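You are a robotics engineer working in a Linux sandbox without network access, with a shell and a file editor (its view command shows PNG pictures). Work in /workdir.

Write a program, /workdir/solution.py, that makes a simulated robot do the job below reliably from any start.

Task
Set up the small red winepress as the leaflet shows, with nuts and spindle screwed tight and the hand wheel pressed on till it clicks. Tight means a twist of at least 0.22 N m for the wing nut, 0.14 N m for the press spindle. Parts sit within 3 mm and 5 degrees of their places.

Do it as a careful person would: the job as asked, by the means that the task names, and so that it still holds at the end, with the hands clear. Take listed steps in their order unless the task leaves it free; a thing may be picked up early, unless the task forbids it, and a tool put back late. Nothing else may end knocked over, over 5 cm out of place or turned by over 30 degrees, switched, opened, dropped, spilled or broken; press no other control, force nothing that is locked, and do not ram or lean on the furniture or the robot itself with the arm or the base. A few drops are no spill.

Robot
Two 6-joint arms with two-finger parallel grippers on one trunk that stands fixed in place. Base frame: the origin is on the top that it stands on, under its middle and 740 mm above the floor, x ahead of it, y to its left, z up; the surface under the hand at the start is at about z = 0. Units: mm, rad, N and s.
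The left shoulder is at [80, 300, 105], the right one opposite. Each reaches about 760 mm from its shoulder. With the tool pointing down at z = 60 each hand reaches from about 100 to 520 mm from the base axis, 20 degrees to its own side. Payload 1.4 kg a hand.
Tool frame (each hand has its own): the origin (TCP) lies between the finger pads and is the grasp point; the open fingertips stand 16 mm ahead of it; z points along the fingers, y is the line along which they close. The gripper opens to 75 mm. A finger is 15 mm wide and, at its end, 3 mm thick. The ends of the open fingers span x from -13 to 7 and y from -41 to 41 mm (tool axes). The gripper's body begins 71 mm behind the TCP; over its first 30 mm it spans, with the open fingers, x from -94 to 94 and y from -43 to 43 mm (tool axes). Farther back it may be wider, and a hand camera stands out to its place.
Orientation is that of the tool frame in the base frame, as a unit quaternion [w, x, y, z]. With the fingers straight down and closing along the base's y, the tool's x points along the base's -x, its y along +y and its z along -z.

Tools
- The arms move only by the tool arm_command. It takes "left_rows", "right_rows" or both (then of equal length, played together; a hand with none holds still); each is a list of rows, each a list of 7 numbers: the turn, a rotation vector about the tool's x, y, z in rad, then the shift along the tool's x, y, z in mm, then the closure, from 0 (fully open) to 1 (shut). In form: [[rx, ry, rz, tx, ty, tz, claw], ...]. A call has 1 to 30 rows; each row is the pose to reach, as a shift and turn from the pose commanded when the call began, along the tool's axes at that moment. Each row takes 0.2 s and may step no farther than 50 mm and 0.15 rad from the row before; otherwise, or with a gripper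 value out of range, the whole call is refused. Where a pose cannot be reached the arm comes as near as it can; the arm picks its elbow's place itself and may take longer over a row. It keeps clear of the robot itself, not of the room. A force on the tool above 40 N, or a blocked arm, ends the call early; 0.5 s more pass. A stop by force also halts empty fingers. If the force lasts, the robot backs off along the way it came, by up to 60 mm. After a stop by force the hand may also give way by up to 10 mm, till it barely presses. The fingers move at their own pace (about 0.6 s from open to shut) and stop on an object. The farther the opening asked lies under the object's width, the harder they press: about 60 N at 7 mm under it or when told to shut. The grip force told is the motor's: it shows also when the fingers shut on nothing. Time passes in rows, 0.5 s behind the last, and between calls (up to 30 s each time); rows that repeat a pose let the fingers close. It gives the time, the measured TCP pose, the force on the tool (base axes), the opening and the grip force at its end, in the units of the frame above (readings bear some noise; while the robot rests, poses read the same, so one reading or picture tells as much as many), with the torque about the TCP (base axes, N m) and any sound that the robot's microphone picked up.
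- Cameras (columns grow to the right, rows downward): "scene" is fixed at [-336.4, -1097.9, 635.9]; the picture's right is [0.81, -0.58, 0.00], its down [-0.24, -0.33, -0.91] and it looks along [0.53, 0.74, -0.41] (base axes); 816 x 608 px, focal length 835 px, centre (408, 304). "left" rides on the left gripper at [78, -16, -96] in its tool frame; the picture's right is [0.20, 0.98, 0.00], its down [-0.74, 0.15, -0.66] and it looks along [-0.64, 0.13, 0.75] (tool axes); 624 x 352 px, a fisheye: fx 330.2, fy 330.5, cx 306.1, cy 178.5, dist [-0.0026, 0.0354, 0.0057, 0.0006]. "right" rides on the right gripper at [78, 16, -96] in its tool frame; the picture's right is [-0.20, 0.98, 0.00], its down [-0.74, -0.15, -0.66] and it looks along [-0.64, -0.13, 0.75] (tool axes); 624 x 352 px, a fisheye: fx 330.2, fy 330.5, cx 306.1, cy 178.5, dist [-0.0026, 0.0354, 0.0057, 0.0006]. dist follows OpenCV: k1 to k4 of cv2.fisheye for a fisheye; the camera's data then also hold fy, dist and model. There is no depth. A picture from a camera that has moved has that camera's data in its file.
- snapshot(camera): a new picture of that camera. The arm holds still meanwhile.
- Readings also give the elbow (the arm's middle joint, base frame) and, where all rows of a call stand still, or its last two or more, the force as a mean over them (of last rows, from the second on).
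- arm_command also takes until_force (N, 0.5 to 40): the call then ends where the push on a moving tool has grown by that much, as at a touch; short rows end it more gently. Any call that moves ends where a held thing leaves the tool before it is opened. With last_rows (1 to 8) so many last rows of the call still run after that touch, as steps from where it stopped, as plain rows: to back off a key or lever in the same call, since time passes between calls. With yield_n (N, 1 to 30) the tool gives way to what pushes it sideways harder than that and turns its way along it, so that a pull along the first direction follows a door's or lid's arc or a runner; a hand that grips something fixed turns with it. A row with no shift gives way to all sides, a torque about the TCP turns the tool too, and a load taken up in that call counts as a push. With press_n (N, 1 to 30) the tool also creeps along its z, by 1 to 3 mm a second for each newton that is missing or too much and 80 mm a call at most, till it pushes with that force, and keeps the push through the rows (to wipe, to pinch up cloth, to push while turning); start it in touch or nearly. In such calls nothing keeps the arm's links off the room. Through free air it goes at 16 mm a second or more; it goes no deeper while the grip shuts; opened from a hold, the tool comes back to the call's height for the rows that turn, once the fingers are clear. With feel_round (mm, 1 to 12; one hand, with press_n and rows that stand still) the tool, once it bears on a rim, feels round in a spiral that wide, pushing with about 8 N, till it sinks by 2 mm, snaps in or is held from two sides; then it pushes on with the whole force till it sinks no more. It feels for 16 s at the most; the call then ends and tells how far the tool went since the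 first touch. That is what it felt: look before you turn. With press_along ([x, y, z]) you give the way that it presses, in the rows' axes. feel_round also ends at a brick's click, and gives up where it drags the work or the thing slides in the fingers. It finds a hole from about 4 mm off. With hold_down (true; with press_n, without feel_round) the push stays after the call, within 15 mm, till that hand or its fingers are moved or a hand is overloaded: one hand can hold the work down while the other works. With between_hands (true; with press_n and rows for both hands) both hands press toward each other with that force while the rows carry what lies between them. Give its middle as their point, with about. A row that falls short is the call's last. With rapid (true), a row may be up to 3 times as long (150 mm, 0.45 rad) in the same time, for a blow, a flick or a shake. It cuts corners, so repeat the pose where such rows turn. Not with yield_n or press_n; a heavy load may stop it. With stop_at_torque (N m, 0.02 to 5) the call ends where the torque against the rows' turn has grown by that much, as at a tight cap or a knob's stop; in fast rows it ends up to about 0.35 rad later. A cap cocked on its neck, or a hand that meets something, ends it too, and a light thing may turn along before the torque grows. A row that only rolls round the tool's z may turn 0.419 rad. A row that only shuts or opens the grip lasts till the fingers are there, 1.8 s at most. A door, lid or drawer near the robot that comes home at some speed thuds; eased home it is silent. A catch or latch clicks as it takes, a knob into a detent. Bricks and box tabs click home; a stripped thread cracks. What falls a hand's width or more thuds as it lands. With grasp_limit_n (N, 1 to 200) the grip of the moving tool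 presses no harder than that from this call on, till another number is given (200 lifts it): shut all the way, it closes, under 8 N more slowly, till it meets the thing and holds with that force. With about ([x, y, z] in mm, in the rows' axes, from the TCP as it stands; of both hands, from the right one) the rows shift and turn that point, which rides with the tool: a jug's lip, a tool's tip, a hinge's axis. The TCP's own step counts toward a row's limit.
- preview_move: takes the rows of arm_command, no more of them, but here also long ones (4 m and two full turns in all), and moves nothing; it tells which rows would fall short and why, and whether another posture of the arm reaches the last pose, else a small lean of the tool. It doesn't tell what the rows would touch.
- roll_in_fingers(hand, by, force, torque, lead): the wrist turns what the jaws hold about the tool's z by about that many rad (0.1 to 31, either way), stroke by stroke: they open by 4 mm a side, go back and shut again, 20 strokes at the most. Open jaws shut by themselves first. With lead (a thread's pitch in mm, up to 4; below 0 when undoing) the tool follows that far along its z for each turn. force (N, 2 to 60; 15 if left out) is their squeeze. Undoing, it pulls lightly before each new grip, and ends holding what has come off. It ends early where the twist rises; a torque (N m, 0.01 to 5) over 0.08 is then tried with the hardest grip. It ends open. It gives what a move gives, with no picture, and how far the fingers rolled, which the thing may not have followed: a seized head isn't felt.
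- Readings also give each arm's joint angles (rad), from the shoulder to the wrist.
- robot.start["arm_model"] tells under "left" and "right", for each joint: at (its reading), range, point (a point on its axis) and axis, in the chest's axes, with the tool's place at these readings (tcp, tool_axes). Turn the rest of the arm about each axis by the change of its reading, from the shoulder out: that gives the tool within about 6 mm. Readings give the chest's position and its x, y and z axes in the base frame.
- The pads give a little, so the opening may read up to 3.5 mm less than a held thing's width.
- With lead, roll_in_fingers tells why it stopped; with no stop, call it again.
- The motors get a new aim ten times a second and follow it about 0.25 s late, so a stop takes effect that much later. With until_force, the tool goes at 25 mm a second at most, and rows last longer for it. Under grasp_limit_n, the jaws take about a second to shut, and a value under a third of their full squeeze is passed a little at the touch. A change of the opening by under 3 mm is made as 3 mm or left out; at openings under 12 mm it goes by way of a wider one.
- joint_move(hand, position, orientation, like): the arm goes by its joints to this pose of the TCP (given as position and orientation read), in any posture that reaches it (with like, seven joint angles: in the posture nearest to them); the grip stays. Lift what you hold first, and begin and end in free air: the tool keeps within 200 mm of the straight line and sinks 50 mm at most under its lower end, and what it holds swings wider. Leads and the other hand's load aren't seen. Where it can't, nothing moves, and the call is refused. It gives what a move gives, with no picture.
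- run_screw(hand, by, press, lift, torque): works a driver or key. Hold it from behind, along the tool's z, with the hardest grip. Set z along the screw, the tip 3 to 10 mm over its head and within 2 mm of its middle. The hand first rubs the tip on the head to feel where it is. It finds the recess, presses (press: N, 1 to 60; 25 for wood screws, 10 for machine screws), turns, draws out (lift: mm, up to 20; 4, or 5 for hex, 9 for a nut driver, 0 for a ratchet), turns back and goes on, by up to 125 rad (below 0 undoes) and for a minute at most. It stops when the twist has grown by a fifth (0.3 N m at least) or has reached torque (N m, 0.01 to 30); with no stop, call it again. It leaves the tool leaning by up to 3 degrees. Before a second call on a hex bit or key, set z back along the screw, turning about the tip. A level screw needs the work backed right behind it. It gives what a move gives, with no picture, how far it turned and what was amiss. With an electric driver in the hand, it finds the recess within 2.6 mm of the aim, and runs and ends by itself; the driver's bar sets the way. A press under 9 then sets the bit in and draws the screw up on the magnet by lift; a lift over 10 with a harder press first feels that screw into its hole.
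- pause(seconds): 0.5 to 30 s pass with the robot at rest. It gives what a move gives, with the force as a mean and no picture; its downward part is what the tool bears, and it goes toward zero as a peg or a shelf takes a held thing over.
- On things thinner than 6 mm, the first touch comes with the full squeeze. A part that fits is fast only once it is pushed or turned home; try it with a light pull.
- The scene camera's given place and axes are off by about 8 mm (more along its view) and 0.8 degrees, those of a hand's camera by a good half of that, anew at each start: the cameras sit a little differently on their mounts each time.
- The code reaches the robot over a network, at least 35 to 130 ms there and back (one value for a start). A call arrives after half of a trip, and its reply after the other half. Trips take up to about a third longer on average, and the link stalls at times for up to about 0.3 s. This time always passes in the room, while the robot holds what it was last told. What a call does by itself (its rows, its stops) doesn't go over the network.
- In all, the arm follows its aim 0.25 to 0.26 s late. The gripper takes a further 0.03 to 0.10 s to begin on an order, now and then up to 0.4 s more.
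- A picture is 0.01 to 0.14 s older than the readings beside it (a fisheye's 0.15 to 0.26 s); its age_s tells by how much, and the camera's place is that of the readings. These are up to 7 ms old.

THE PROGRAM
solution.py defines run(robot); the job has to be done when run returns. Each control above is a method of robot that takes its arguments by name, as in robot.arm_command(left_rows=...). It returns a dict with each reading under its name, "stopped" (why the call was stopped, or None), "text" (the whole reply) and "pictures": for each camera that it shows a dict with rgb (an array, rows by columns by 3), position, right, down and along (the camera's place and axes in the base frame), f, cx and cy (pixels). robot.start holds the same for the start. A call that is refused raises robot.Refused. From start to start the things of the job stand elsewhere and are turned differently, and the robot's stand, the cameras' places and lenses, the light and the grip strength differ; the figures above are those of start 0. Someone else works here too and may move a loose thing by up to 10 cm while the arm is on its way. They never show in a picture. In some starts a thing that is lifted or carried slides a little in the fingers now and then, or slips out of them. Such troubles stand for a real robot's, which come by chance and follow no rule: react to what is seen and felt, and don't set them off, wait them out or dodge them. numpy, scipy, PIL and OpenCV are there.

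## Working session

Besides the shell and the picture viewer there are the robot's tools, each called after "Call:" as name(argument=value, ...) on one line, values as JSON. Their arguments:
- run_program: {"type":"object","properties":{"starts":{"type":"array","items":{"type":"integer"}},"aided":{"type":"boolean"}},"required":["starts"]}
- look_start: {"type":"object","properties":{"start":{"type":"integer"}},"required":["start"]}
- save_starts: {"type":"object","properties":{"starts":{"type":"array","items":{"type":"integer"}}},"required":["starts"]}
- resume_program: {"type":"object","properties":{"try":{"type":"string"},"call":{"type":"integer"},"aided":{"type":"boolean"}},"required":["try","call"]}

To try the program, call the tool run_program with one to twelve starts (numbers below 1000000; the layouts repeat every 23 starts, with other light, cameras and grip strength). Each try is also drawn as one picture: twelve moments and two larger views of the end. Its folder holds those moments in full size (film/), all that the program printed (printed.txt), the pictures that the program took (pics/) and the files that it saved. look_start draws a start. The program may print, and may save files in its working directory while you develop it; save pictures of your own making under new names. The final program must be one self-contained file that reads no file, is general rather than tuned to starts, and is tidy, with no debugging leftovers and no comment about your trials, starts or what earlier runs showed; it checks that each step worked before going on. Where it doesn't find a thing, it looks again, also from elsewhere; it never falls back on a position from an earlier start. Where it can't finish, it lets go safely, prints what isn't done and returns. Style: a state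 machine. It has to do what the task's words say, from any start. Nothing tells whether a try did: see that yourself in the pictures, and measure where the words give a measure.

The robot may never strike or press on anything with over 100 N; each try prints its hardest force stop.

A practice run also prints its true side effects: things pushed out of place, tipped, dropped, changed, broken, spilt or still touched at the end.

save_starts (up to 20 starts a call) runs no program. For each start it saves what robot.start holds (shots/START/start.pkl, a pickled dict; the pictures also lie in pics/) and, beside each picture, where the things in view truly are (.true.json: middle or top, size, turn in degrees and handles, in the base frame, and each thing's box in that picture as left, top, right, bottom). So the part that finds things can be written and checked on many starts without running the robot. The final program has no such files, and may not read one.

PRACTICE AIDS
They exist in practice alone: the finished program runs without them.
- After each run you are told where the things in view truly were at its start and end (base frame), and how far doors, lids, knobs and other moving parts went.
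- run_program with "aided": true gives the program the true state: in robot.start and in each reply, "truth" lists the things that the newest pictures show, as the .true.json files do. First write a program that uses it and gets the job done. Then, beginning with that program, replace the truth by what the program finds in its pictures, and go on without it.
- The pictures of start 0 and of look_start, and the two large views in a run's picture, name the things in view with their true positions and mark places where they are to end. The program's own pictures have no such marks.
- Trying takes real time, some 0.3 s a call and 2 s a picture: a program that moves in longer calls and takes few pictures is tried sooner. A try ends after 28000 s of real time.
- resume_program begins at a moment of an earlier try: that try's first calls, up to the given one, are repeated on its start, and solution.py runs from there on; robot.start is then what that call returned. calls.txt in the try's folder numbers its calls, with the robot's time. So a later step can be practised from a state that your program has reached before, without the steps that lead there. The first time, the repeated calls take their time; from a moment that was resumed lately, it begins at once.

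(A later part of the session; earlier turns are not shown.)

```bash
cd /workdir && cat src/40_vision.py src/50_search.py
```

```text
# ---------------------------------------------------------------------------
# Pictures: projection, edges and features
# ---------------------------------------------------------------------------

NUDGE = np.array([0.05] * 3 + [2e-4] * 3)
NUDGES = motion(np.diag(NUDGE))
OPPONENT_COLOURS = np.float32([[0.33, 0.8, 0.3], [0.33, -0.8, 0.3], [0.33, 0, -0.6]])


def hidden(points, triangles, slack=1.0):
    """Which points lie behind a triangle, as seen from the origin."""
    if not len(triangles) or not len(points):
        return np.zeros(len(points), bool)
    sides = np.cross(triangles, np.roll(triangles, -1, 1))
    volume = (sides[:, 0] * triangles[:, 2]).sum(1)
    sides, volume = np.float32(sides[volume < 0]), np.float32(volume[volume < 0])
    rays = np.float32(points * (1 - slack / norm(points))[:, None])
    a, b, c = (rays @ sides[:, k].T for k in range(3))
    return ((np.maximum(np.maximum(a, b), c) <= 0) & (a + b + c < volume)).any(1)


def sample(image, uv, how=cv2.INTER_LINEAR):
    return cv2.remap(image, np.float32(uv), None, how, borderMode=cv2.BORDER_REPLICATE)


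def colour_gradients(rgb):
    """The gradients of three opponent colours, and how large noise makes them."""
    colours = cv2.GaussianBlur(np.float32(rgb), (0, 0), 0.6) @ OPPONENT_COLOURS
    gx, gy = cv2.Sobel(colours, -1, 1, 0) / 8, cv2.Sobel(colours, -1, 0, 1) / 8
    return gx, gy, 0.7 + 0.012 * cv2.blur(colours[..., 0], (9, 9))


def edge_maps(gx, gy, noise):
    """For eight directions of the normal: how surely an edge runs through each pixel."""
    xx, xy, yy = (np.einsum("ijk,ijk->ij", a, b) / noise ** 2 for a, b in ((gx, gx), (gx, gy), (gy, gy)))
    maps = []
    for angle in np.arange(8) * np.pi / 8:
        c, s = float(np.cos(angle)), float(np.sin(angle))
        across = np.abs(c * c * xx + 2 * c * s * xy + s * s * yy)
        edge = np.maximum(0, np.sqrt(across) - 2 * np.sqrt(np.abs(xx + yy - across))) ** 2
        maps.append(edge / (edge + 6))
    return maps


def tints(rgb):
    """Redness, yellowness and brightness, on a log scale."""
    return np.log(np.float32(rgb) + 20) @ np.float32([[1, 0, 0], [-1, 1, 1], [0, -1, 0]])


def normal_index(tangent):
    return np.rint(heading(tangent) * 8 / np.pi + 4).astype(int) % 8


class Picture:
    """A picture of a hand's fisheye camera. `eye` is its frame, `wood` the table's tint in that camera."""

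    def __init__(self, data, eye, opening, wood):
        self.rgb, self.eye, self.opening, self.wood = data["rgb"], eye, opening, wood
        self.focal = np.array([data["f"], data["fy"]])
        self.centre = np.array([data["cx"], data["cy"]])
        self.lens = np.r_[np.asarray(data["dist"], float)[::-1], 1]
        self.size = np.array(self.rgb.shape[1::-1])
        self.gx, self.gy, self.noise = colour_gradients(self.rgb)
        self.place_gripper()

    def place_gripper(self):
        self.gripper = apply(inv(self.eye.local.value), gripper_triangles(self.opening))

    def project(self, points):
        r = np.hypot(points[..., 0], points[..., 1]) + 1e-9
        angle = np.arctan2(r, points[..., 2])
        scale = angle * np.polyval(self.lens, angle ** 2) / r
        return points[..., :2] * scale[..., None] * self.focal + self.centre

    def rays(self, uv):
        xy = (uv - self.centre) / self.focal
        angle = r = norm(xy)[..., None] + 1e-9
        for _ in range(8):
            angle = r / np.polyval(self.lens, angle ** 2)
        return np.concatenate([xy / r * np.sin(angle), np.cos(angle)], -1)

    def inside(self, uv, border=3):
        return ((uv > border) & (uv < self.size - 1 - border)).all(-1)

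    def shows(self, points, screens):
        """Which points, given in the camera's frame, are in the picture and behind none of the screens."""
        shown = self.inside(self.project(points))
        for triangles in screens:
            shown[shown] = ~hidden(points[shown], triangles)
        return shown

    def tints_at(self, points):
        return tints(sample(self.rgb, self.project(points)[None])[0]) if len(points) else np.zeros((0, 3))

    def against_wood(self, tint):
        """A tint less the wood's, free of the camera's colour cast and saturation."""
        return (tint - self.wood) / [self.wood[1] + self.wood[0], self.wood[1] + self.wood[0], 1]

    def open_pixels(self):
        """An image that is 0 where the gripper is in the way and 1 elsewhere."""
        mask = np.ones(self.rgb.shape[:2], np.float32)
        corners = self.gripper[(self.gripper[..., 2] > 1).all(1)]
        along = np.linspace(0, 1, 6)[:, None]
        rims = corners[:, :, None] * (1 - along) + np.roll(corners, -1, 1)[:, :, None] * along
        for rim in self.project(rims).reshape(len(corners), -1, 2):
            cv2.fillPoly(mask, [np.int32(np.rint(rim))], 0)
        return cv2.erode(mask, np.ones((7, 7)), borderValue=0)

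    def features(self):
        """Rays and descriptors of SIFT features off the gripper."""
        grey = cv2.createCLAHE(2.0, (6, 4)).apply(cv2.cvtColor(self.rgb, cv2.COLOR_RGB2GRAY))
        sift = cv2.SIFT_create(1500, contrastThreshold=0.015)
        points, descriptors = sift.detectAndCompute(grey, np.uint8(self.open_pixels()))
        if len(points) < 2:
            return np.zeros((0, 3)), np.zeros((0, 128))
        uv = np.array([point.pt for point in points]) - 0.25
        return self.rays(uv), np.sqrt(descriptors / descriptors.sum(1, keepdims=True))


def outline(shape, T, step):
    """Points and tangents on the edges that show from the origin, `step` radians apart."""
    facing = (shape.normals * (inv(T)[:3, 3] - shape.ends[:, :1])).sum(2) > 0
    ends = shape.ends[(facing[:, 0] != facing[:, 1]) | (shape.sharp & facing[:, 0])]
    seen = apply(T, ends)
    lengths = norm(unit(seen[:, 0]) - unit(seen[:, 1])) / step
    total = np.r_[0, np.cumsum(lengths)]
    at = np.arange(0.5, total[-1])
    edge = np.searchsorted(total, at) - 1
    tangents = ends[edge, 1] - ends[edge, 0]
    points = ends[edge, 0] + ((at - total[edge]) / lengths[edge])[:, None] * tangents
    shown = ~hidden(apply(T, points), apply(T, shape.triangles))
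    return points[shown], unit(tangents[shown])


class Edges:
    """The outline of a shape in a picture, with the picture's edges near each of its points."""

    def __init__(self, picture, shape, T, screens, reach):
        self.picture = picture
        points, tangents = outline(shape, T, 4 / picture.focal[0])
        seen = apply(T, points)
        shown = picture.shows(seen, screens)
        self.points, self.tangents = points[shown], tangents[shown]
        self.count = len(self.points)
        self.share = self.count / max(len(points), 1)
        if self.count:
            self.uv = picture.project(seen[shown])
            along = unit(picture.project(apply(T, self.points + 0.1 * self.tangents)) - self.uv)
            self.across = along[:, ::-1] * [1, -1]
            self.collect(along, reach)

    def collect(self, along, reach):
        """Keeps the four strongest edges on the normal of each point."""
        picture, steps = self.picture, span(reach, 0.5)
        lines = self.uv[:, None] + steps[:, None] * self.across[:, None]
        gx, gy = (sum(sample(g, lines + k * along[:, None], cv2.INTER_CUBIC) for k in (-1, 0, 1)) / 3
                  for g in (picture.gx, picture.gy))
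        slope, skew = (norm(gx * d[:, :1, None] + gy * d[:, 1:, None]) for d in (self.across, along))
        strength = np.maximum(0, slope - 1.5 * skew) / sample(picture.noise, lines)
        a, b, c = slope[:, :-2], slope[:, 1:-1], slope[:, 2:]
        strength = strength[:, 1:-1] * ((b >= a) & (b > c))
        places = steps[1:-1] + 0.25 * (a - c) / np.minimum(a - 2 * b + c, -1e-6)
        best = np.argsort(-strength, 1)[:, :4]
        strength = np.take_along_axis(strength, best, 1)
        self.found = np.take_along_axis(places, best, 1).clip(-reach, reach)
        self.trust = strength ** 2 / (strength ** 2 + 4) * np.sqrt(strength / (strength[:, :1] + 1e-6))

    def offsets(self, T):
        return ((self.picture.project(apply(T, self.points)) - self.uv) * self.across).sum(-1)

    def agreement(self, T, blur):
        """For each point, how well an edge of the picture lies on it."""
        misses = self.found - self.offsets(T)[..., None]
        return (self.trust * np.exp(-0.5 * (misses / blur) ** 2)).max(-1)

    def pull(self, T, blur):
        """Information and gradient for a small motion of the shape in its own axes."""
        offsets = self.offsets(T)
        misses = self.found - offsets[:, None]
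        shares = self.trust * np.exp(-0.5 * (misses / blur) ** 2)
        total = shares.sum(1)
        miss = (shares * misses).sum(1) / (total + 1e-9)
        J = (self.offsets(T @ NUDGES) - offsets) / NUDGE[:, None]
        weighted = J * total / (total + 0.15) / blur ** 2
        damping = np.eye(6) + weighted @ J.T @ self.common_error(T)
        return np.linalg.solve(damping, weighted @ J.T), np.linalg.solve(damping, weighted @ miss)

    def common_error(self, T):
        """The covariance of errors that all points share, which their number doesn't lessen."""
        middle = self.points.mean(0)
        sight = middle - inv(T)[:3, 3]
        sideways = 0.2 * norm(sight) / self.picture.focal[0]
        turning = sideways / (norm(self.points - middle).mean() + 1)
        cov = np.diag([sideways ** 2] * 3 + [turning ** 2] * 3)
        cov[:3, :3] += np.outer(sight, sight) * turning ** 2
        carry = adjoint(shift(*middle))
        return carry @ cov @ carry.T


class Overlap:
    """Features that two pictures share."""

    def __init__(self, first, second, features):
        self.eyes = first.eye, second.eye
        (rays_a, a), (rays_b, b) = features[first], features[second]
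        self.rays = np.zeros((2, 0, 3))
        if len(a) and len(b):
            likeness = a @ b.T
            match, top = likeness.argmax(1), np.partition(likeness, -2, 1)[:, -2:]
            mutual = likeness.argmax(0)[match] == np.arange(len(a))
            good = mutual & (1 - top[:, 1] < 0.6 * (1 - top[:, 0])) & (top[:, 1] > 0.85)
            self.rays = np.stack([rays_a[good], rays_b[match[good]]])

    def geometry(self, A, B):
        """Per feature: the pixels by which its rays miss each other, where they cross and how sharply."""
        a, b = (rays @ np.swapaxes(T[..., :3, :3], -1, -2) for rays, T in zip(self.rays, (A, B)))
        start = A[..., None, :3, 3]
        baseline = B[..., None, :3, 3] - start
        ta, tb, ab = np.cross(baseline, a), np.cross(baseline, b), np.cross(a, b)
        miss = 330 * (ta * b).sum(-1) / np.sqrt((ta * ta + tb * tb).sum(-1) + 1e-9)
        depth = (tb * ab).sum(-1) / ((ab * ab).sum(-1) + 1e-12)
        return miss, start + depth[..., None] * a, np.where(depth > 100, norm(ab), 0)

    def term(self, blur):
        A, B = (eye.pose for eye in self.eyes)
        miss, _, crossing = self.geometry(A, B)
        J = np.concatenate([(self.geometry(*moved)[0] - miss) / NUDGE[:, None]
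                            for moved in ((NUDGES @ A, B), (A, NUDGES @ B))])
        weighted = J * (crossing > 0) / (1 + (miss / blur) ** 2 / 2) ** 2 / blur ** 2
        return np.concatenate([eye.jacobian() for eye in self.eyes]), weighted @ J.T, -weighted @ miss

    def points(self):
        miss, points, crossing = self.geometry(*(eye.pose for eye in self.eyes))
        return points[(np.abs(miss) < 0.8) & (crossing > 0.2)]
# ---------------------------------------------------------------------------
# Finding the table and the things on it
# ---------------------------------------------------------------------------

AREA = np.array([[20.0, -760.0], [780.0, 860.0]])
CELL = 2.0
LYING = turn(0, np.pi / 2)
LYING_NUT = shift(z=8.4) @ LYING @ shift(z=-11)
NUT_ROLL = 20

# The ways in which a thing can rest on the table, the usual one first, each with the turn after which
# it looks the same.
RESTS = {
    "press": [(np.eye(4), 2 * np.pi)],
    "ring": [(np.eye(4), np.pi / 4)],
    "hoop": [(np.eye(4), np.pi / 4)],
    "yoke": [(np.eye(4), np.pi)],
    "rack": [(np.eye(4), 2 * np.pi)],
    "block": [(np.eye(4), np.pi / 2)],
    "beaker": [(np.eye(4), 0)],
    "parcel": [(np.eye(4), 0)],
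    "plunger": [(np.eye(4), 0)],
    "wheel": [(np.eye(4), 0)],
    "nut": [(LYING_NUT @ turn(2, roll * DEG), 2 * np.pi) for roll in (0, NUT_ROLL, -NUT_ROLL)]
           + [(np.eye(4), np.pi), (shift(z=6.8) @ turn(0, 122 * DEG) @ shift(z=-11), 2 * np.pi)],
    "spindle": [(shift(z=11.5) @ turn(0, 83 * DEG) @ shift(z=-39), 2 * np.pi)],
    "stave": [(np.eye(4), np.pi), (shift(z=6) @ turn(1, np.pi / 2) @ shift(z=-45), 2 * np.pi),
              (shift(z=13) @ LYING @ shift(z=-45), 2 * np.pi)],
}

# Redness, yellowness and brightness against the table's wood, and how much they vary.
RED, BLACK, OAK = (0.8, -0.3, -0.5), (-0.29, -0.5, -0.72), (0.12, 0.2, -0.35)
TINTS = {
    "press": ((0.25, -0.05, -0.5), (0.3, 0.2, 0.4)), "hoop": (RED, (0.35, 0.25, 0.4)), "yoke": (RED, (0.35, 0.25, 0.4)),
    "ring": (BLACK, (0.15, 0.2, 0.3)), "wheel": (BLACK, (0.15, 0.2, 0.3)),
    "rack": (OAK, (0.12, 0.2, 0.3)), "stave": (OAK, (0.12, 0.2, 0.3)), "plunger": (OAK, (0.12, 0.2, 0.3)),
    "block": ((-0.03, 0, 0), (0.1, 0.15, 0.2)), "parcel": ((-0.06, -0.03, 0.02), (0.08, 0.12, 0.12)),
    "beaker": ((-0.14, -0.24, -0.2), (0.12, 0.15, 0.2)), "nut": ((-0.03, 0.4, -0.1), (0.12, 0.18, 0.3)),
    "spindle": ((-0.22, -0.42, -0.25), (0.1, 0.16, 0.3)),
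}


def tint_misfit(kind, tint, channels=3):
    usual, spread = TINTS[kind]
    return (((tint - usual) / spread)[..., :channels] ** 2).sum(-1)


def level_grid(low, high, step):
    x, y = (np.arange(a, b, step) for a, b in zip(low, high))
    return np.stack(np.broadcast_arrays(x[:, None], y[None], 0.0), -1)


def table_plane(pictures):
    """The frame of the nearly level plane on which the pictures' textures agree best."""
    tile, heights = 10, span(40, 2)
    grid = level_grid((60, -700), (710, 800), 5)
    total, squares = np.zeros((2, len(heights)) + grid.shape[:2], np.float32)
    for picture in pictures:
        grey = np.float32(picture.rgb).sum(2)
        fine = cv2.GaussianBlur(grey, (0, 0), 1.0) - cv2.GaussianBlur(grey, (0, 0), 2.5)
        fine *= picture.open_pixels() / np.sqrt(cv2.GaussianBlur(fine ** 2, (0, 0), 5) + 9)
        into = inv(picture.eye.pose)
        under, level, over = (picture.project(apply(into, grid + z * UP)) for z in (-40, 0, 40))
        for k, u in enumerate(heights / 40):
            texture = sample(fine, level + u * (over - under) / 2 + u * u * ((over + under) / 2 - level))
            total[k] += texture
            squares[k] += texture ** 2
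    rows, columns = np.array(grid.shape[:2]) // tile
    match = (total ** 2 - squares).reshape(len(heights), rows, tile, columns, tile).mean((2, 4))
    match = np.arcsinh(match.reshape(len(heights), -1))
    middles = grid.reshape(rows, tile, columns, tile, 3).mean((1, 3)).reshape(-1, 3) - [350, 0, -1]
    plane = np.zeros(3)
    for steps in ((0.005, 0.003, 2), (0.001, 0.0006, 0.4)):
        planes = plane + lattice(span(12, 1), span(12, 1), span(12, 1)) * steps
        index = (planes @ middles.T - heights[0]) / 2
        scores = sum(np.interp(at, np.arange(len(heights)), m) for at, m in zip(index.T, match.T))
        plane = planes[scores.argmax()]
    return motion([350, 0, plane[2], plane[1], -plane[0], 0]) @ shift(x=-350)


def find_leaflet(points):
    """The pose of the leaning sheet on which the most features lie."""
    points = points[(points[:, 2] > 15) & (points[:, 0] < AREA[1, 0] - 40)]
    best, pose = 40, None
    for yaw in span(15, 0.5) * DEG:
        sheet = apply(inv(turn(2, yaw) @ LEAFLET_LEAN), points)
        for level in sheet[:40 * (len(sheet) // 40):len(sheet) // 40 or 1, 2]:
            across = np.sort(sheet[np.abs(sheet[:, 2] - level) < 2.5, 1])
            ends = np.searchsorted(across, across + 410)
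            first = (ends - np.arange(len(ends))).argmax()
            if ends[first] - first > best:
                best, middle = ends[first] - first, np.percentile(across[first:ends[first]], [0.5, 99.5]).mean()
                pose = turn(2, yaw) @ shift(level / LEAFLET_LEAN[0, 2], middle)
    return pose


class Bench:
    """The bare wood. Past its rim other things may stand, the taller the farther out."""

    def __init__(self, top):
        wood = np.uint8((np.abs(top.paint[..., :2]) < [0.15, 0.2]).all(-1))
        _, labels, stats, _ = cv2.connectedComponentsWithStats(cv2.morphologyEx(wood, cv2.MORPH_OPEN, np.ones((9, 9))))
        hull = cv2.convexHull(np.float32(top.grid[labels == 1 + stats[1:, cv2.CC_STAT_AREA].argmax(), :2]))
        corners = cv2.approxPolyDP(hull, 6, True)[:, 0]
        self.inward = unit(np.roll(corners, -1, 0) - corners)[:, ::-1] * [-1, 1]
        self.rim = (self.inward * corners).sum(1)
        self.gaps = CELL * cv2.distanceTransform(cv2.medianBlur(wood, 7), cv2.DIST_L2, 3)

    def bare(self, points):
        """How far points are from anything that isn't the colour of wood."""
        cells = ((points[..., :2] - AREA[0]) / CELL).astype(int).clip(0, np.array(self.gaps.shape) - 1)
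        return self.gaps[cells[..., 0], cells[..., 1]]

    def inset(self, points):
        return (points[..., :2] @ self.inward.T - self.rim).min(-1)

    def height(self, points):
        return np.clip(-0.6 * (self.inset(points) + 15), 0, 130)


class TopView:
    """The pictures laid onto level planes, on which level edges keep their true shape."""

    MARGIN = 90

    def __init__(self, pictures, area):
        self.pictures, self.low = pictures, area[0]
        self.grid = level_grid(*area, CELL)
        self.masks = [picture.open_pixels() for picture in pictures]
        self.slices, self.paint = {}, self.tints(10)

    def layers(self, z):
        """Per picture: the window of cells that it shows, their colours and their weights."""
        for picture, mask in zip(self.pictures, self.masks):
            eye = picture.eye.pose
            into = inv(eye)
            coarse = self.grid[::8, ::8] + z * UP
            quality = ((eye[2, 3] - z) / norm(coarse - eye[:3, 3])).clip(0, 1)
            cells = np.argwhere((sample(mask, picture.project(apply(into, coarse))) > 0) & (quality > 0.5))
            if not len(cells):
                continue
            window = tuple(slice(max(0, 8 * a - 8), 8 * b + 9) for a, b in zip(cells.min(0), cells.max(0)))
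            points = self.grid[window] + z * UP
            uv = picture.project(apply(into, points))
            steep = ((eye[2, 3] - z) / norm(points - eye[:3, 3]) - 0.5).clip(0, 1)
            blur = max(0.3, 0.35 * CELL * picture.focal[0] / max(eye[2, 3] - z, 60))
            colours = sample(cv2.GaussianBlur(picture.rgb, (0, 0), blur), uv)
            yield picture, window, colours, np.float32(2 * steep * sample(mask, uv))

    def edges(self, z):
        if z not in self.slices:
            total = np.zeros((8,) + self.grid.shape[:2], np.float32)
            weights = np.full(self.grid.shape[:2], 0.1, np.float32)
            for _, window, colours, weight in self.layers(z):
                gx, gy, noise = colour_gradients(colours)
                for k, edge in enumerate(edge_maps(gy, gx, noise)):
                    total[k][window] += weight * edge
                weights[window] += weight
            spread = [cv2.GaussianBlur(cv2.dilate(edge / weights, np.ones((2, 2))), (0, 0), 0.7) for edge in total]
            self.slices[z] = [np.pad(np.int8(100 * (edge - cv2.blur(edge, (15, 15)))), self.MARGIN)
                              for edge in spread]
        return self.slices[z]

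    def tints(self, z):
        """Each cell's tint against the wood; far from any tint where no picture shows the cell."""
        total = np.zeros(self.grid.shape[:2] + (4,), np.float32) + [0.01, 0.01, 0.01, 1e-3]
        for picture, window, colours, weight in self.layers(z):
            total[window] += np.dstack([picture.against_wood(tints(colours)) * weight[..., None], weight])
        return np.float32(total[..., :3] / total[..., 3:])

    def candidates(self, kind, shape, rest, period, allowed, count):
        """The poses at which the shape's outline from above and its colour fit best."""
        far = turn(0, np.pi) @ shift(z=-3000) @ rest
        points, tangents = outline(shape, far, 2 / 3000)
        chosen = np.linspace(0, len(points) - 1, min(len(points), 70)).astype(int)
        points, tangents = apply(rest, points[chosen]), tangents[chosen] @ rest[:3, :3].T
        levels = np.array([6, 11, 16, 22, 26, 33, 39, 48, 60, 66, 96, 167, 192])
        levels = levels[np.abs(points[:, 2:] - levels).argmin(1)]
        rows, columns = self.grid.shape[:2]
        skin = apply(rest, shape.skin[::8])
        paint = np.exp(-tint_misfit(kind, self.paint, 2) / 2) * 20 * len(points) / len(skin)
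        paint = np.pad(np.int16(paint), self.MARGIN)
        best, best_yaw = np.zeros((rows, columns), np.int16), np.zeros((rows, columns), np.float32)
        for yaw in np.linspace(0, period, int(period * norm(points[:, :2]).mean() / 2.5) + 2)[:-1]:
            score = np.zeros((rows, columns), np.int16)
            cells = np.rint(apply(turn(2, yaw), points)[:, :2] / CELL).astype(int) + self.MARGIN
            for (i, j), k, z in zip(cells, normal_index(apply(turn(2, yaw), tangents)), levels):
                score += self.edges(z)[k][i:i + rows, j:j + columns]
            for i, j in np.rint(apply(turn(2, yaw), skin)[:, :2] / CELL).astype(int) + self.MARGIN:
                score += paint[i:i + rows, j:j + columns]
            best_yaw[score > best] = yaw
            np.maximum(best, score, out=best)
        poses, best = [], best * allowed
        for _ in range(count):
            i, j = np.unravel_index(best.argmax(), best.shape)
            poses.append(shift(*self.grid[i, j] - [1, 1, 0]) @ turn(2, best_yaw[i, j]) @ rest)
            best[max(0, i - 6):i + 7, max(0, j - 6):j + 7] = 0
        return poses


class Guess:
    """A shape at a pose on the table, fitted to pictures and judged by them."""

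    def __init__(self, kind, shape, pose, pictures, screens):
        self.kind, self.shape, self.pose = kind, shape, pose
        views = [(picture, inv(picture.eye.pose)) for picture in pictures]
        for reach, blur in ((6, 2.5), (4, 1.2), (3, 0.8)):
            found = [(Edges(picture, shape, into @ self.pose, screens[picture], reach), into) for picture, into in views]
            found = [(edges, into) for edges, into in found if edges.share > 0.4 and edges.count > 8]
            found = sorted(found, key=lambda pair: -pair[0].count)[:5]
            views = [(edges.picture, into) for edges, into in found]
            for _ in range(3 if found else 0):
                self.slide(found, blur)
        self.support, self.tint = 0.0, np.zeros(3)
        if found:
            agreement = np.concatenate([edges.agreement(into @ self.pose, 0.8) for edges, into in found])
            self.support = agreement.sum() / (len(agreement) + 10)
            self.tint = np.median([self.tint_in(picture, into, screens[picture]) for picture, into in views], 0)

    @property
    def middle(self):
        return apply(self.pose, self.shape.middle)

    @property
    def merit(self):
        return self.support - 0.02 * tint_misfit(self.kind, self.tint)

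    def slide(self, found, blur):
        frame = shift(*self.middle)
        ways = adjoint(inv(self.pose) @ frame)[:, [0, 1, 5]]
        H, g = map(sum, zip(*(edges.pull(into @ self.pose, blur) for edges, into in found)))
        step = np.linalg.solve(ways.T @ H @ ways + np.diag([0.05, 0.05, 30]), ways.T @ g)
        self.pose = frame @ shift(*step[:2]) @ turn(2, step[2]) @ inv(frame) @ self.pose

    def tint_in(self, picture, into, screens):
        T = into @ self.pose
        skin, ground = apply(T, self.shape.skin), apply(into, polygon(self.shape.radius + 8, 0, 40, self.middle[:2]))
        own, around = (picture.tints_at(points[picture.shows(points, [apply(T, self.shape.triangles), *screens])])
                       for points in (skin, ground))
        if not len(own) or not len(around):
            return np.zeros(3)
        return np.r_[picture.against_wood(np.median(own, 0))[:2], np.median(own[:, 2]) - np.median(around[:, 2])]
```

```bash
cd /workdir && cat src/70_scene.py src/75_paths.py src/78_parts.py
```

```text
# ---------------------------------------------------------------------------
# The scene: both arms and all things, kept up to date from pictures
# ---------------------------------------------------------------------------

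# Postures of the left arm (mirrored for the right) whose pictures cover its side of the table.
SURVEY = np.array([
    [1.3, -0.15, 1.5, 1.4, 0.7, -1.9], [1.1, 0.2, 1.35, 1.3, 0.95, -1.85], [1.05, -0.35, 1.85, 1.4, 0.95, -1.85],
    [0.05, -0.1, 1.55, 1.25, 0.8, -1.8], [-0.35, 0.1, 1.25, 1.3, 0.45, -1.8], [-0.2, -0.4, 1.55, 1.45, 0, 0],
    [-0.35, -0.2, 1.55, 1.45, -0.8, 1.85], [0.25, -0.1, 1.65, 1.3, -0.85, 1.8], [-0.3, -0.55, 1.85, 1.45, -0.9, 1.8]])
SURVEY_OPENINGS = (75, 15, 45, 15, 15, 75, 15, 30, 15)
PARK = np.array([0.6, -0.5, 1.6, 1.35, 0, 0])
FINDING_ORDER = ("press", "ring", "hoop", "yoke", "rack", "block", "plunger", "wheel", "beaker", "parcel", "spindle", "nut")
ON_TABLE = np.array([1, 1, 0.02, 2e-4, 2e-4, 0.02])
USUAL_SUPPORT = {"parcel": 0.35, "spindle": 0.56, "beaker": 0.63, "nut": 0.66}
CONVINCING, DOUBTFUL = 0.62, 0.45
COARSE_TO_FINE = ((12, 5), (8, 2.5), (4, 1.3), (3, 0.8))


def mirrored(q, side):
    return q * [side, 1, 1, 1, side, side]


class Sighting:
    """A shape that is fixed to a frame, as one picture shows it."""

    def __init__(self, picture, frame, shape, screens, reach, offset=np.eye(4)):
        self.picture, self.frame, self.offset = picture, frame, offset
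        self.edges = Edges(picture, shape, self.pose, screens, reach)

    @property
    def pose(self):
        return inv(self.picture.eye.pose) @ self.frame.pose @ self.offset

    def term(self, blur):
        T, G = self.frame.relative(self.picture.eye)
        return (adjoint(inv(self.offset)) @ G, *self.edges.pull(T @ self.offset, blur))


class Scene:
    def __init__(self, robot):
        self.belief = Belief()
        self.arms = [Arm(robot, self.belief, hand) for hand in ("left", "right")]
        counts = dict.fromkeys(SHAPES, 1) | {"stave": 8, "nut": 2}
        self.things = [Thing(self.belief, kind) for kind, count in counts.items() for _ in range(count)]
        self.press, self.bench, self.latest = self.one("press"), None, None
        for stave, place in zip(self.all("stave"), RACK_PLACES):
            stave.put(place, [0.4, 0.4, 0.1, 0.002, 0.002, 0.01], self.one("rack"))

    def all(self, kind):
        return [thing for thing in self.things if thing.kind == kind]

    def one(self, kind):
        return self.all(kind)[0]

    def fit(self, sightings, schedule):
        """Updates the belief from the sightings that `sightings(reach)` makes, coarse to fine."""
        def rounds():
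            for reach, blur in schedule:
                seen = [sighting for sighting in sightings(reach) if sighting.edges.count > 3]
                for _ in range(3):
                    yield [sighting.term(blur) for sighting in seen]
        self.belief.update(rounds())

    def sightings(self, pictures, things, reach):
        known = [thing for thing in self.things if thing.known]
        poses = np.array([thing.pose for thing in known])
        for picture in pictures:
            seen = inv(picture.eye.pose) @ poses
            middles = np.array([apply(T, thing.shape.middle) for T, thing in zip(seen, known)])
            cones = np.arcsin(np.minimum(1, [thing.shape.radius for thing in known] / norm(middles)))
            for k, thing in enumerate(known):
                if thing in things and angle_between(middles[k], UP) < 1.0 + cones[k]:
                    near = np.flatnonzero(angle_between(middles, middles[k]) < cones + cones[k])
                    screens = [apply(seen[j], known[j].shape.triangles) for j in near if j != k]
                    yield Sighting(picture, thing, thing.shape, [picture.gripper] + screens, reach)

    def finger_sightings(self, pictures, reach):
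        for picture, side in itertools.product(pictures, (1, -1)):
            others = np.r_[GRIPPER_BODY.triangles, THICK_FINGERS[-side].triangles - [0, side * picture.opening / 2, 0]]
            screens = [apply(inv(picture.eye.local.value), others)]
            yield Sighting(picture, picture.eye.parent, FINGERS[side], screens, reach, shift(y=side * picture.opening / 2))

    def survey(self):
        """Takes pictures from above with both hands. Each keeps the arm's slack at its moment."""
        for arm in self.arms:
            arm.fix_aim()
            part = np.linspace(0, 1, 9)[1:]
            lean = turn(2, arm.q[0]) @ turn(1, -0.55 * part) @ turn(2, -arm.q[0])
            lift = shift(z=(270 - arm.pose[2, 3]) * part) @ about(arm.pose[:3, 3], lean) @ arm.pose
            arm.follow(np.r_[arm.tool.joints_for(lift), [mirrored(PARK, arm.side)]])
        pictures = []
        for arm in self.arms:
            for q, opening in zip(mirrored(SURVEY, arm.side), SURVEY_OPENINGS):
                arm.claw = 1 - opening / FULL_OPENING
                arm.follow(np.linspace(arm.q, q, 30))
                tool = Tool(arm.tool.parent, arm.side, arm.tool.errors, self.belief.add(np.zeros(6), SLACK), arm.q)
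                pictures.append(arm.snapshot(Frame(self.belief, tool, arm.eye.local)))
            arm.follow(np.linspace(arm.q, mirrored(PARK, arm.side), 30))
        return pictures

    def find_mount(self, arm, pictures):
        """Tries the camera all round its given place, and keeps the place from which the fingers fit best."""
        seen = list(self.finger_sightings([picture for picture in pictures if picture.wood is arm.wood], 30))
        moves = shift(*lattice(span(8, 1), span(8, 1), span(12, 2)).T)
        scores = sum(sighting.edges.agreement(inv(moves) @ sighting.pose, 2).sum(1) for sighting in seen)
        arm.eye.local.value = arm.eye.local.value @ moves[scores.argmax()]

    def calibrate(self, pictures):
        """Finds the arms' errors from the fingers, from shared features and from the table's plane."""
        for arm in self.arms:
            self.find_mount(arm, pictures)
        self.fit(lambda reach: self.finger_sightings(pictures, reach), COARSE_TO_FINE[1:])
        for picture in pictures:
            picture.place_gripper()
        features = {picture: picture.features() for picture in pictures}
        overlaps = [Overlap(a, b, features) for a, b in itertools.combinations(pictures, 2)]
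        overlaps = [overlap for overlap in overlaps if overlap.rays.shape[1] >= 8]
        self.belief.update([overlap.term(blur) for overlap in overlaps] for blur in (30, 20, 12, 8, 5, 3, 2, 1, 1))
        table = table_plane(pictures)
        for arm in self.arms:
            arm.tool.parent.local.value = inv(table) @ arm.tool.parent.pose
        ahead = level_grid((120, -150), (500, 150), 10).reshape(-1, 3)
        for arm in self.arms:
            own = [(picture, apply(inv(picture.eye.pose), ahead)) for picture in pictures if picture.wood is arm.wood]
            seen = [picture.tints_at(points[picture.shows(points, [picture.gripper])]) for picture, points in own]
            arm.wood[:] = np.median(np.concatenate(seen), 0)
        return overlaps

    def take_stock(self):
        """Surveys the table, calibrates both arms and finds the things."""
        lasting = len(self.belief.unknowns)
        pictures = self.survey()
        overlaps = self.calibrate(pictures)
        top = TopView(pictures, AREA)
        self.bench = Bench(top)
        sheet = find_leaflet(np.concatenate([overlap.points() for overlap in overlaps]))
        if sheet is not None:
            self.one("leaflet").put(sheet, ON_TABLE * [2, 2, 1, 1, 1, 0.5])
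        for kind in FINDING_ORDER:
            for thing in self.all(kind):
                self.locate(thing, top, RESTS[kind][:1])
        self.fit(lambda reach: self.sightings(pictures, self.parts(), reach), COARSE_TO_FINE[2:])
        self.belief.drop_after(lasting)

    def parts(self):
        return [thing for thing in self.things if thing.known and thing.kind != "leaflet"]

    def support(self, picture, thing):
        """How well the picture bears out a thing's outline, against what is usual; 0 if it hardly shows it."""
        for sighting in self.sightings([picture], [thing], 3):
            if sighting.edges.count > 12:
                return sighting.edges.agreement(sighting.pose, 0.9).mean() / USUAL_SUPPORT.get(thing.kind, 0.72)
        return 0.0

    def examine(self, arm, thing, doubt, frame=None, instead=None):
        """Fits the scene to a new picture and tells how well it bears the thing out.

        The fit is tried with the thing as it was, shifted by `doubt` and at `instead`; if none of these
        convinces, also with the arm farther off. A thing that no fit finds is left as it was.
        """
        picture, eye = arm.snapshot(), arm.eye.pose[:3, 3]
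        near = [other for other in self.parts() if other is thing or norm(other.middle - eye) < 200 + other.shape.radius]
        before = self.belief.save()

        def attempt(scale, handicap, pose=None, wide=False):
            self.belief.restore(before)
            if pose is not None:
                thing.local.value = thing.local.value @ inv(thing.pose) @ pose
            thing.loosen(scale * doubt, frame)
            self.belief.loosen(arm.tool.slack, 3 * SLACK * wide)
            self.fit(lambda reach: self.sightings([picture], near, reach), ((26, 10),) * wide + COARSE_TO_FINE)
            support = self.support(picture, thing)
            return support - handicap, support, self.belief.save()

        outcomes = [attempt(0.1, 0), attempt(1, 0.1)] + ([] if instead is None else [attempt(0.3, -0.03, instead)])
        if max(outcome[1] for outcome in outcomes) < CONVINCING + 0.15:
            outcomes += [attempt(0.1, 0.1, instead, True), attempt(1.5, 0.15, None, True)]
        _, support, state = max(outcomes, key=lambda outcome: outcome[0])
        self.belief.restore(state if support > DOUBTFUL else before)
        if support <= DOUBTFUL:
            near = [other for other in near if other is not thing]
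            self.fit(lambda reach: self.sightings([picture], near, reach), COARSE_TO_FINE)
        self.latest = picture
        return support

    def locate(self, thing, top, rests):
        """Looks for a thing wherever the table is free, and tells whether it was found."""
        thing.found = False
        staves = [stave.local.value for stave in self.all("stave") if stave.parent is thing and stave.found]
        shape = make_rack(staves) if thing.kind == "rack" else thing.shape
        grid = top.grid + 4 * UP
        allowed = (self.bench.inset(grid) > -12) & (np.minimum(self.distance(grid, 10), STAND.distance(grid)) > 3)
        screens = {picture: [picture.gripper] for picture in top.pictures}
        guesses = [Guess(thing.kind, shape, pose, top.pictures, screens) for rest in rests
                   for pose in top.candidates(thing.kind, shape, *rest, allowed, 3 if shape.radius > 50 else 8)]
        guesses = [guess for guess in guesses if self.distance(apply(guess.pose, shape.skin), 0).min() > -5
                   and sum(norm(guess.middle - place) < 10 for place in thing.missed_at) < 3]
        best = max(guesses, key=lambda guess: guess.merit, default=None)
        if best and best.merit > 0.15:
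            thing.put(best.pose, 2 * ON_TABLE)
        return thing.known

    def distance(self, points, enough, but=()):
        """The distance of points from the things, exact up to `enough`."""
        nearest = np.full(points.shape[:-1], float(enough))
        solids = [(thing.shape, thing.pose) for thing in self.things if thing.known and thing not in but]
        for shape, pose in solids:
            offsets = points - apply(pose, shape.middle)
            near = np.einsum("...i,...i", offsets, offsets) < (shape.radius + enough) ** 2
            if near.any():
                nearest[near] = np.minimum(nearest[near], shape.distance(apply(inv(pose), points[near])))
        return nearest
# ---------------------------------------------------------------------------
# Paths that keep clear of the table, the things and the robot itself
# ---------------------------------------------------------------------------

WIDE = 28.0
HIGH = np.array([0, -0.35, 1.25, 1.3, 0, 0])
SMALL_SHIFTS = shift(*(9 * unit(lattice((-1, 0, 1), (-1, 0, 1), (0, 1))[np.arange(18) != 8] * 1.0)).T)
SMALL_TURNS = np.concatenate([shift(z=3) @ turn(axis, [-0.08, 0.08]) for axis in range(3)])


def hand_balls(side, opening):
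    finger = FINGER_BALLS + [0, opening / 2, 0, 0]
    return np.r_[finger, finger * [1, -1, 1, 1], HAND_BALLS, [CAMERA_BALL * [1, side, 1, 1]]]


def joint_line(a, b):
    return np.linspace(a, b, int(np.abs((b - a) * [2, 2, 2, 1, 1, 0.6]).max() / 0.08) + 2)[1:]


class Pilot:
    """Moves one arm through the scene."""

    def __init__(self, scene, arm):
        self.scene, self.arm = scene, arm
        self.other = next(other for other in scene.arms if other is not arm)
        self.random = np.random.default_rng(0)

    def room(self, q, opening, but=(), grasping=False):
        """The least free space round the arm, and what it carries, in each posture."""
        arm, scene = self.arm, self.scene
        hand = hand_balls(arm.side, opening)
        if arm.held and not grasping:
            hand = np.r_[hand, np.c_[apply(arm.held.local.value, arm.held.shape.skin), np.zeros(150)]]
        frames = arm.tool.frames(q)
        groups = [(6, hand), (3, LINK_BALLS[3]), (2, LINK_BALLS[2]), (1, LINK_BALLS[1])]
        points = np.concatenate([apply(frames[link], balls[:, :3]) for link, balls in groups], 1)
        radii = np.concatenate([balls[:, 3] for _, balls in groups])
        above = points[..., 2] - radii
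        if grasping:
            above[:, radii < 1] *= 6
        free = np.minimum(above - scene.bench.height(points), scene.distance(points, 80, (*but, arm.held)) - radii)
        coarse = np.flatnonzero((radii[:-3] > 5) | (np.arange(len(radii) - 3) % 5 == 0))
        robot = STAND.distance(points[:, coarse])
        robot[:, :-5] = np.minimum(robot[:, :-5], UPPER_ARM.distance(apply(inv(frames[1]), points[:, coarse[:-5]])))
        if not grasping:
            robot = np.minimum(robot, self.room_from_other(points[:, coarse]))
        return np.minimum(free.min(1), (robot - radii[coarse]).min(1)).clip(None, WIDE)

    def room_from_other(self, points):
        frames = self.other.tool.frames(self.other.q)
        groups = [*LINK_BALLS.items(), (6, np.array([(0, 0, -20, 60), (-44, 0, -90, 75), (70, 0, -100, 40)]))]
        centres = np.concatenate([apply(frames[link], balls[:, :3]) for link, balls in groups])
        return (norm(points[..., None, :] - centres) - np.concatenate([balls[:, 3] for _, balls in groups])).min(-1)

    def way_out(self, q):
        """Small steps that lead from a posture up and away into wide free space."""
        tool, opening = self.arm.tool, self.arm.opening
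        path, room = [q], self.room(q[None], opening)[0]
        while room < WIDE and len(path) < 25:
            pose = tool.pose_at(path[-1])
            moves = np.r_[SMALL_SHIFTS, about(pose[:3, 3], SMALL_TURNS)]
            options = within_limits(tool.joints_for(moves @ pose), 0.03)
            rooms = self.room(options, opening)
            rises = tool.pose_at(options)[:, 2, 3] - pose[2, 3]
            best = np.argmax(rooms + 0.25 * rises - 3 * norm(options - path[-1]))
            path.append(options[best])
            room = rooms[best]

    def bridge(self, start, goal):
        """The shortest free path over random raised postures; legs are checked as they are needed."""
        opening = self.arm.opening
        needed = min(WIDE - 6, self.room(np.array([start, goal]), opening).min() - 2)
        for scatter in (0.1, 0.25, 0.4):
            nodes = start + self.random.uniform(-0.1, 1.1, (80, 1)) * (goal - start)
            nodes[:, 1:4] += self.random.uniform(0, 1.1, (80, 1)) * (HIGH - nodes)[:, 1:4]
            nodes = within_limits(nodes + self.random.normal(0, scatter, nodes.shape), 0.05)
            nodes = np.r_[[start, goal], nodes[self.room(nodes, opening) >= WIDE]]
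            lengths = norm((nodes[:, None] - nodes) * [2, 2, 2, 1, 1, 0.6]) + 0.2
            free = set()
            for _ in range(80):
                _, before = dijkstra(lengths, indices=1, return_predecessors=True)
                stops = [0]
                while before[stops[-1]] >= 0:
                    stops.append(before[stops[-1]])
                legs = list(zip(stops, stops[1:]))
                for i, j in [leg for leg in legs if leg not in free]:
                    if self.room(joint_line(nodes[i], nodes[j]), opening).min() < needed:
                        lengths[i, j] = lengths[j, i] = 0
                        break
                    free.add((i, j))
                else:
                    if legs:
                        return np.concatenate([joint_line(nodes[i], nodes[j]) for i, j in legs])
                    break
        raise Trouble(f"the {self.arm.hand} arm finds no free path")

    def run(self, path):
        self.arm.follow(path, np.clip(1.3 * self.room(path, self.arm.opening), 8, 36))

    def withdraw(self):
        path = self.way_out(self.arm.q)
        if len(path) > 1:
            self.run(path[1:])

    def travel(self, goal):
        """Goes to a posture, by the shortest way if that is no tighter than its ends."""
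        arm = self.arm
        goal = within_limits(goal, 0.02)
        if self.room(arm.q[None], arm.opening)[0] < 4:
            self.withdraw()
        path = joint_line(arm.q, goal)
        rooms = self.room(np.r_[[arm.q], path], arm.opening)
        if rooms.min() < min(rooms[0], rooms[-1]) - 1 or (rooms < WIDE - 6).sum() > 5:
            out, back = self.way_out(arm.q), self.way_out(goal)[::-1]
            path = np.r_[out[1:], self.bridge(out[-1], back[0]), back[1:]]
        self.run(path)

    def viewpoint(self, point, distance, pitch, unlike=()):
        """A free posture whose camera sees a point from about `pitch` above, unlike the given directions."""
        arm = self.arm
        azimuth, down, roll, extra = lattice(span(180, 20)[1:], pitch + span(15, 15), span(180, 20)[1:], (0, 60, 140)).T
        sights = shift(*point) @ turn(2, azimuth * DEG) @ turn(1, (90 + down) * DEG) @ shift(z=-distance - extra)
        q = arm.tool.joints_for(sights @ turn(2, roll * DEG) @ turn(0, -0.27) @ inv(arm.eye.local.value))
        cost = 0.3 * norm(q - arm.q) + np.abs(down - pitch) / 30 + extra / 50
        for direction in unlike:
            cost += 3 * np.abs(sights[:, :3, 2] @ direction) ** 2
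        order = [k for k in np.argsort(cost) if joint_room(q[k]) > 0.08]
        for chosen in np.array_split(np.array(order[:300], int), 10) if len(order) >= 10 else ():
            lines = np.linspace(sights[chosen, :3, 3], point + 45 * -sights[chosen, :3, 2], 14, axis=1)
            clear = np.minimum(self.scene.distance(lines, 10, [self.other.held]), self.room_from_other(lines) + 35)
            good = chosen[(clear.min(1) > 3) & (self.room(q[chosen], arm.opening) > WIDE - 6)]
            if len(good):
                return q[good[0]]

    def park(self):
        if np.abs(self.arm.q - mirrored(PARK, self.arm.side)).max() > 0.1:
            self.travel(mirrored(PARK, self.arm.side))
# ---------------------------------------------------------------------------
# How each part is held, where it goes and how it gets there
# ---------------------------------------------------------------------------

def spins(count):
    return turn(2, np.arange(count) * 2 * np.pi / count)


def key(z, xy=(0, 0), lean=(0, 0), twist=0, down=0, along=(0, 0)):
    """A pose relative to a seat (mm, degrees), with the force that the hand exerts there (N)."""
    return np.array([*xy, z, lean[0] * DEG, lean[1] * DEG, twist * DEG, *along, -down], float)


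def wiggle(z, twist, down):
    return [key(z, twist=share * twist, down=down) for share in (0, 1, -1, 0)]


def rock(high, low, lean, down):
    """Goes down while leaning to all sides in turn, so that a close fit doesn't jam."""
    leans = np.array([(1, 0), (0, 1), (-1, 0), (0, -1), (0, 0)]) * lean
    return [key(z, lean=way, down=down) for z, way in zip(np.linspace(high, low, 5), leans)]


class Hold:
    """A pinch at a point of a part, closing along `azimuth`, with the tool pitched about that line."""

    def __init__(self, point, azimuth, width, depth, pitch, fit_to_seat=False):
        self.pinch = shift(*point) @ turn(2, (azimuth - 90) * DEG) @ turn(1, np.pi - pitch)
        self.pose, self.width, self.pitch = self.pinch @ shift(z=-depth), width, pitch
        self.opening, self.fit_to_seat = min(FULL_OPENING, width + 15), fit_to_seat


class Part:
    """One step of the leaflet.

    `seats` lie in the frame of `base`. The part looks the same after each of the `twins` and fits its
    seat after each of the `turns`. `entry` leads through free air to just above the seat or its `rim`,
    `catch` finds the way past that rim, and `home` leads on to where the part is let go. The `spare`
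    pinches serve only to move the part on the table.
    """

    def __init__(self, base, seats, twins, pinches, entry, home, rim=None, catch=(), turns=None, spare=(),
                 force=200, lift=16):
        self.base, self.seats, self.rim, self.force, self.lift = base, seats, rim, force, lift
        self.twins, self.turns = twins, twins if turns is None else turns
        self.entry, self.catch, self.home = (np.reshape(keys, (-1, 9)) for keys in (entry, catch, home))
        self.course = np.r_[self.entry, self.catch[1::2], self.home[-1:]]
        self.course[:, 2] = self.course[:, 2].clip(0)
        self.holds = [Hold(*pinch, pitch, pinch in pinches and abs(pitch) < 1.25) for pinch in (*pinches, *spare)
                      for pitch in span(130, 5) * DEG]


class Thread:
    """How a screwed part is turned: the pinches to take it by, and the twist at which it is surely tight."""

    def __init__(self, lead, twins, pinches, opening, snug, tight):
        self.lead, self.twins, self.pinches, self.opening = lead, twins, pinches, opening
        self.snug, self.tight = snug, tight


class Berth:
    """A seat, with the turn in which a part goes into it."""

    def __init__(self, base, seat, turned):
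        self.base, self.seat, self.turned = base, seat, turned

    frame = property(lambda self: self.base.pose @ self.seat)

    def pose(self, keys):
        return self.frame @ motion(keys[..., :6]) @ self.turned

    def offset(self, thing):
        """How far a thing is beside its seat and above it (mm), and how far it leans (rad)."""
        T = inv(self.frame) @ thing.pose
        return norm(T[:2, 3]), T[2, 3], angle_between(T[:3, 2], UP)


ROUND = spins(24)
FLIPPED = about((0, 0, STAVE_LENGTH / 2), turn(0, np.pi))
CORNER_FIRST = (-4, 7)
SPINDLE_SEAT = PLATE_TOP + PARCEL_HEIGHT + PLUNGER_HEIGHT - SHOULDER_Z
PARTS = {
    "beaker": Part("press", [shift(*BEAKER_SPOT, SPOT_TOP)], ROUND, [((0, 0, 28), 0, 53, 10)], force=20,
                   entry=[key(12, (-11, -11)), key(2, (-11, -11)), key(2)], home=[key(-1, down=0.5)]),
    "ring": Part("press", [shift(z=TRAY_FLOOR)], spins(8), [((47.3, 0, 15), azimuth, 18.6, 10) for azimuth in (0, 180)],
                 entry=[key(16), key(7)], rim=np.inf, home=[*wiggle(1.5, 2, 1), key(-1, down=1)]),
    "parcel": Part("press", [shift(z=PLATE_TOP)], ROUND, [((0, 0, 23), 0, 58, 10)], force=4,
                   entry=[key(26), key(4)], home=[key(-1, down=0.5)]),
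    "stave": Part("ring", spins(8) @ shift(x=SLOT_RADIUS), np.r_[spins(2), FLIPPED @ spins(2)],
                  [((0, 0, 78), 0, 12, 8), ((0, 0, 78), 90, 26, 11)], turns=spins(2), lift=28,
                  entry=[key(32, lean=CORNER_FIRST), key(27, (-2, -2.5), CORNER_FIRST)], rim=RING_HEIGHT,
                  catch=[key(21, (-2, -2.5), CORNER_FIRST, down=1), key(20.5, (0, 0), CORNER_FIRST, down=1, along=(2, 1.7)),
                         key(19.5, down=1, along=(1.2, 1)), key(18, down=1)],
                  home=rock(14, -2, 0.8, 1.5)),
    "hoop": Part("ring", [shift(z=STAVE_LENGTH - HOOP_SKIRT)], spins(8),
                 [((50.4, 0, 14.5), azimuth, 15, 11) for azimuth in (0, 180)],
                 entry=[key(24), key(16.5)], rim=HOOP_SKIRT, catch=wiggle(10, 2, 1), home=[key(7, down=1)]),
    "plunger": Part("press", [shift(z=PLATE_TOP + PARCEL_HEIGHT)], ROUND, [((0, 0, 57), 0, 27.4, 10)],
                    entry=[key(64), key(30), key(5)], home=[key(-1, down=0.5)]),
    "yoke": Part("press", [shift(z=SHOULDER_Z) @ turn(2, np.pi / 2)], spins(2),
                 [((x, 0, 9), 90, 27.8, 11) for x in (0, -35, 35, -70, 70)],
                 entry=[key(33), key(29)], rim=STUD_TOP - SHOULDER_Z, catch=wiggle(22.5, 1, 1), home=rock(18, -1, 0.7, 1.5)),
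    "nut": Part("press", shift(y=np.array([-POST_Y, POST_Y]), z=SHOULDER_Z + YOKE_HEIGHT), spins(2),
                [((0, 0, 15), 0, 36.8, 12)], turns=ROUND, entry=[key(20), key(14.5)], rim=11.7,
                catch=[key(9.5, down=1), key(8, twist=-45, down=1)], home=[key(6.5, twist=-90, down=1.5)]),
    "spindle": Part("yoke", [shift(z=SPINDLE_SEAT)], spins(2), [((0, 0, 56.5), 0, 28, 10)], turns=ROUND,
                    spare=[((0, 0, 8), 0, 13.5, 13), ((0, 0, 28), 0, 13.5, 12)],
                    entry=[key(27), key(21.5)], rim=YOKE_HEIGHT - SPINDLE_SEAT,
                    catch=[key(16, down=1), key(15, twist=-45, down=1)], home=[key(13.5, twist=-90, down=1.5)]),
    "wheel": Part("spindle", [shift(z=HEX_TOP)], ROUND, [((0, 0, 8), 0, 57.4, 12)], entry=[key(21), key(16.5)],
                  rim=PEG_TOP - HEX_TOP, catch=wiggle(11, -8, 1), home=rock(8, 4, 1, 3)),
}
THREADS = {
    "nut": Thread(1.25, spins(2), [((0, 0, 16), 0, 36.8, 11), ((-13, 0, 17), 90, 3.4, 12)], 56, 0.22, 0.34),
    "spindle": Thread(2.5, spins(72), [((0, 0, 56.5), 90, 28, 10)], 46, 0.18, 0.27),
}
```

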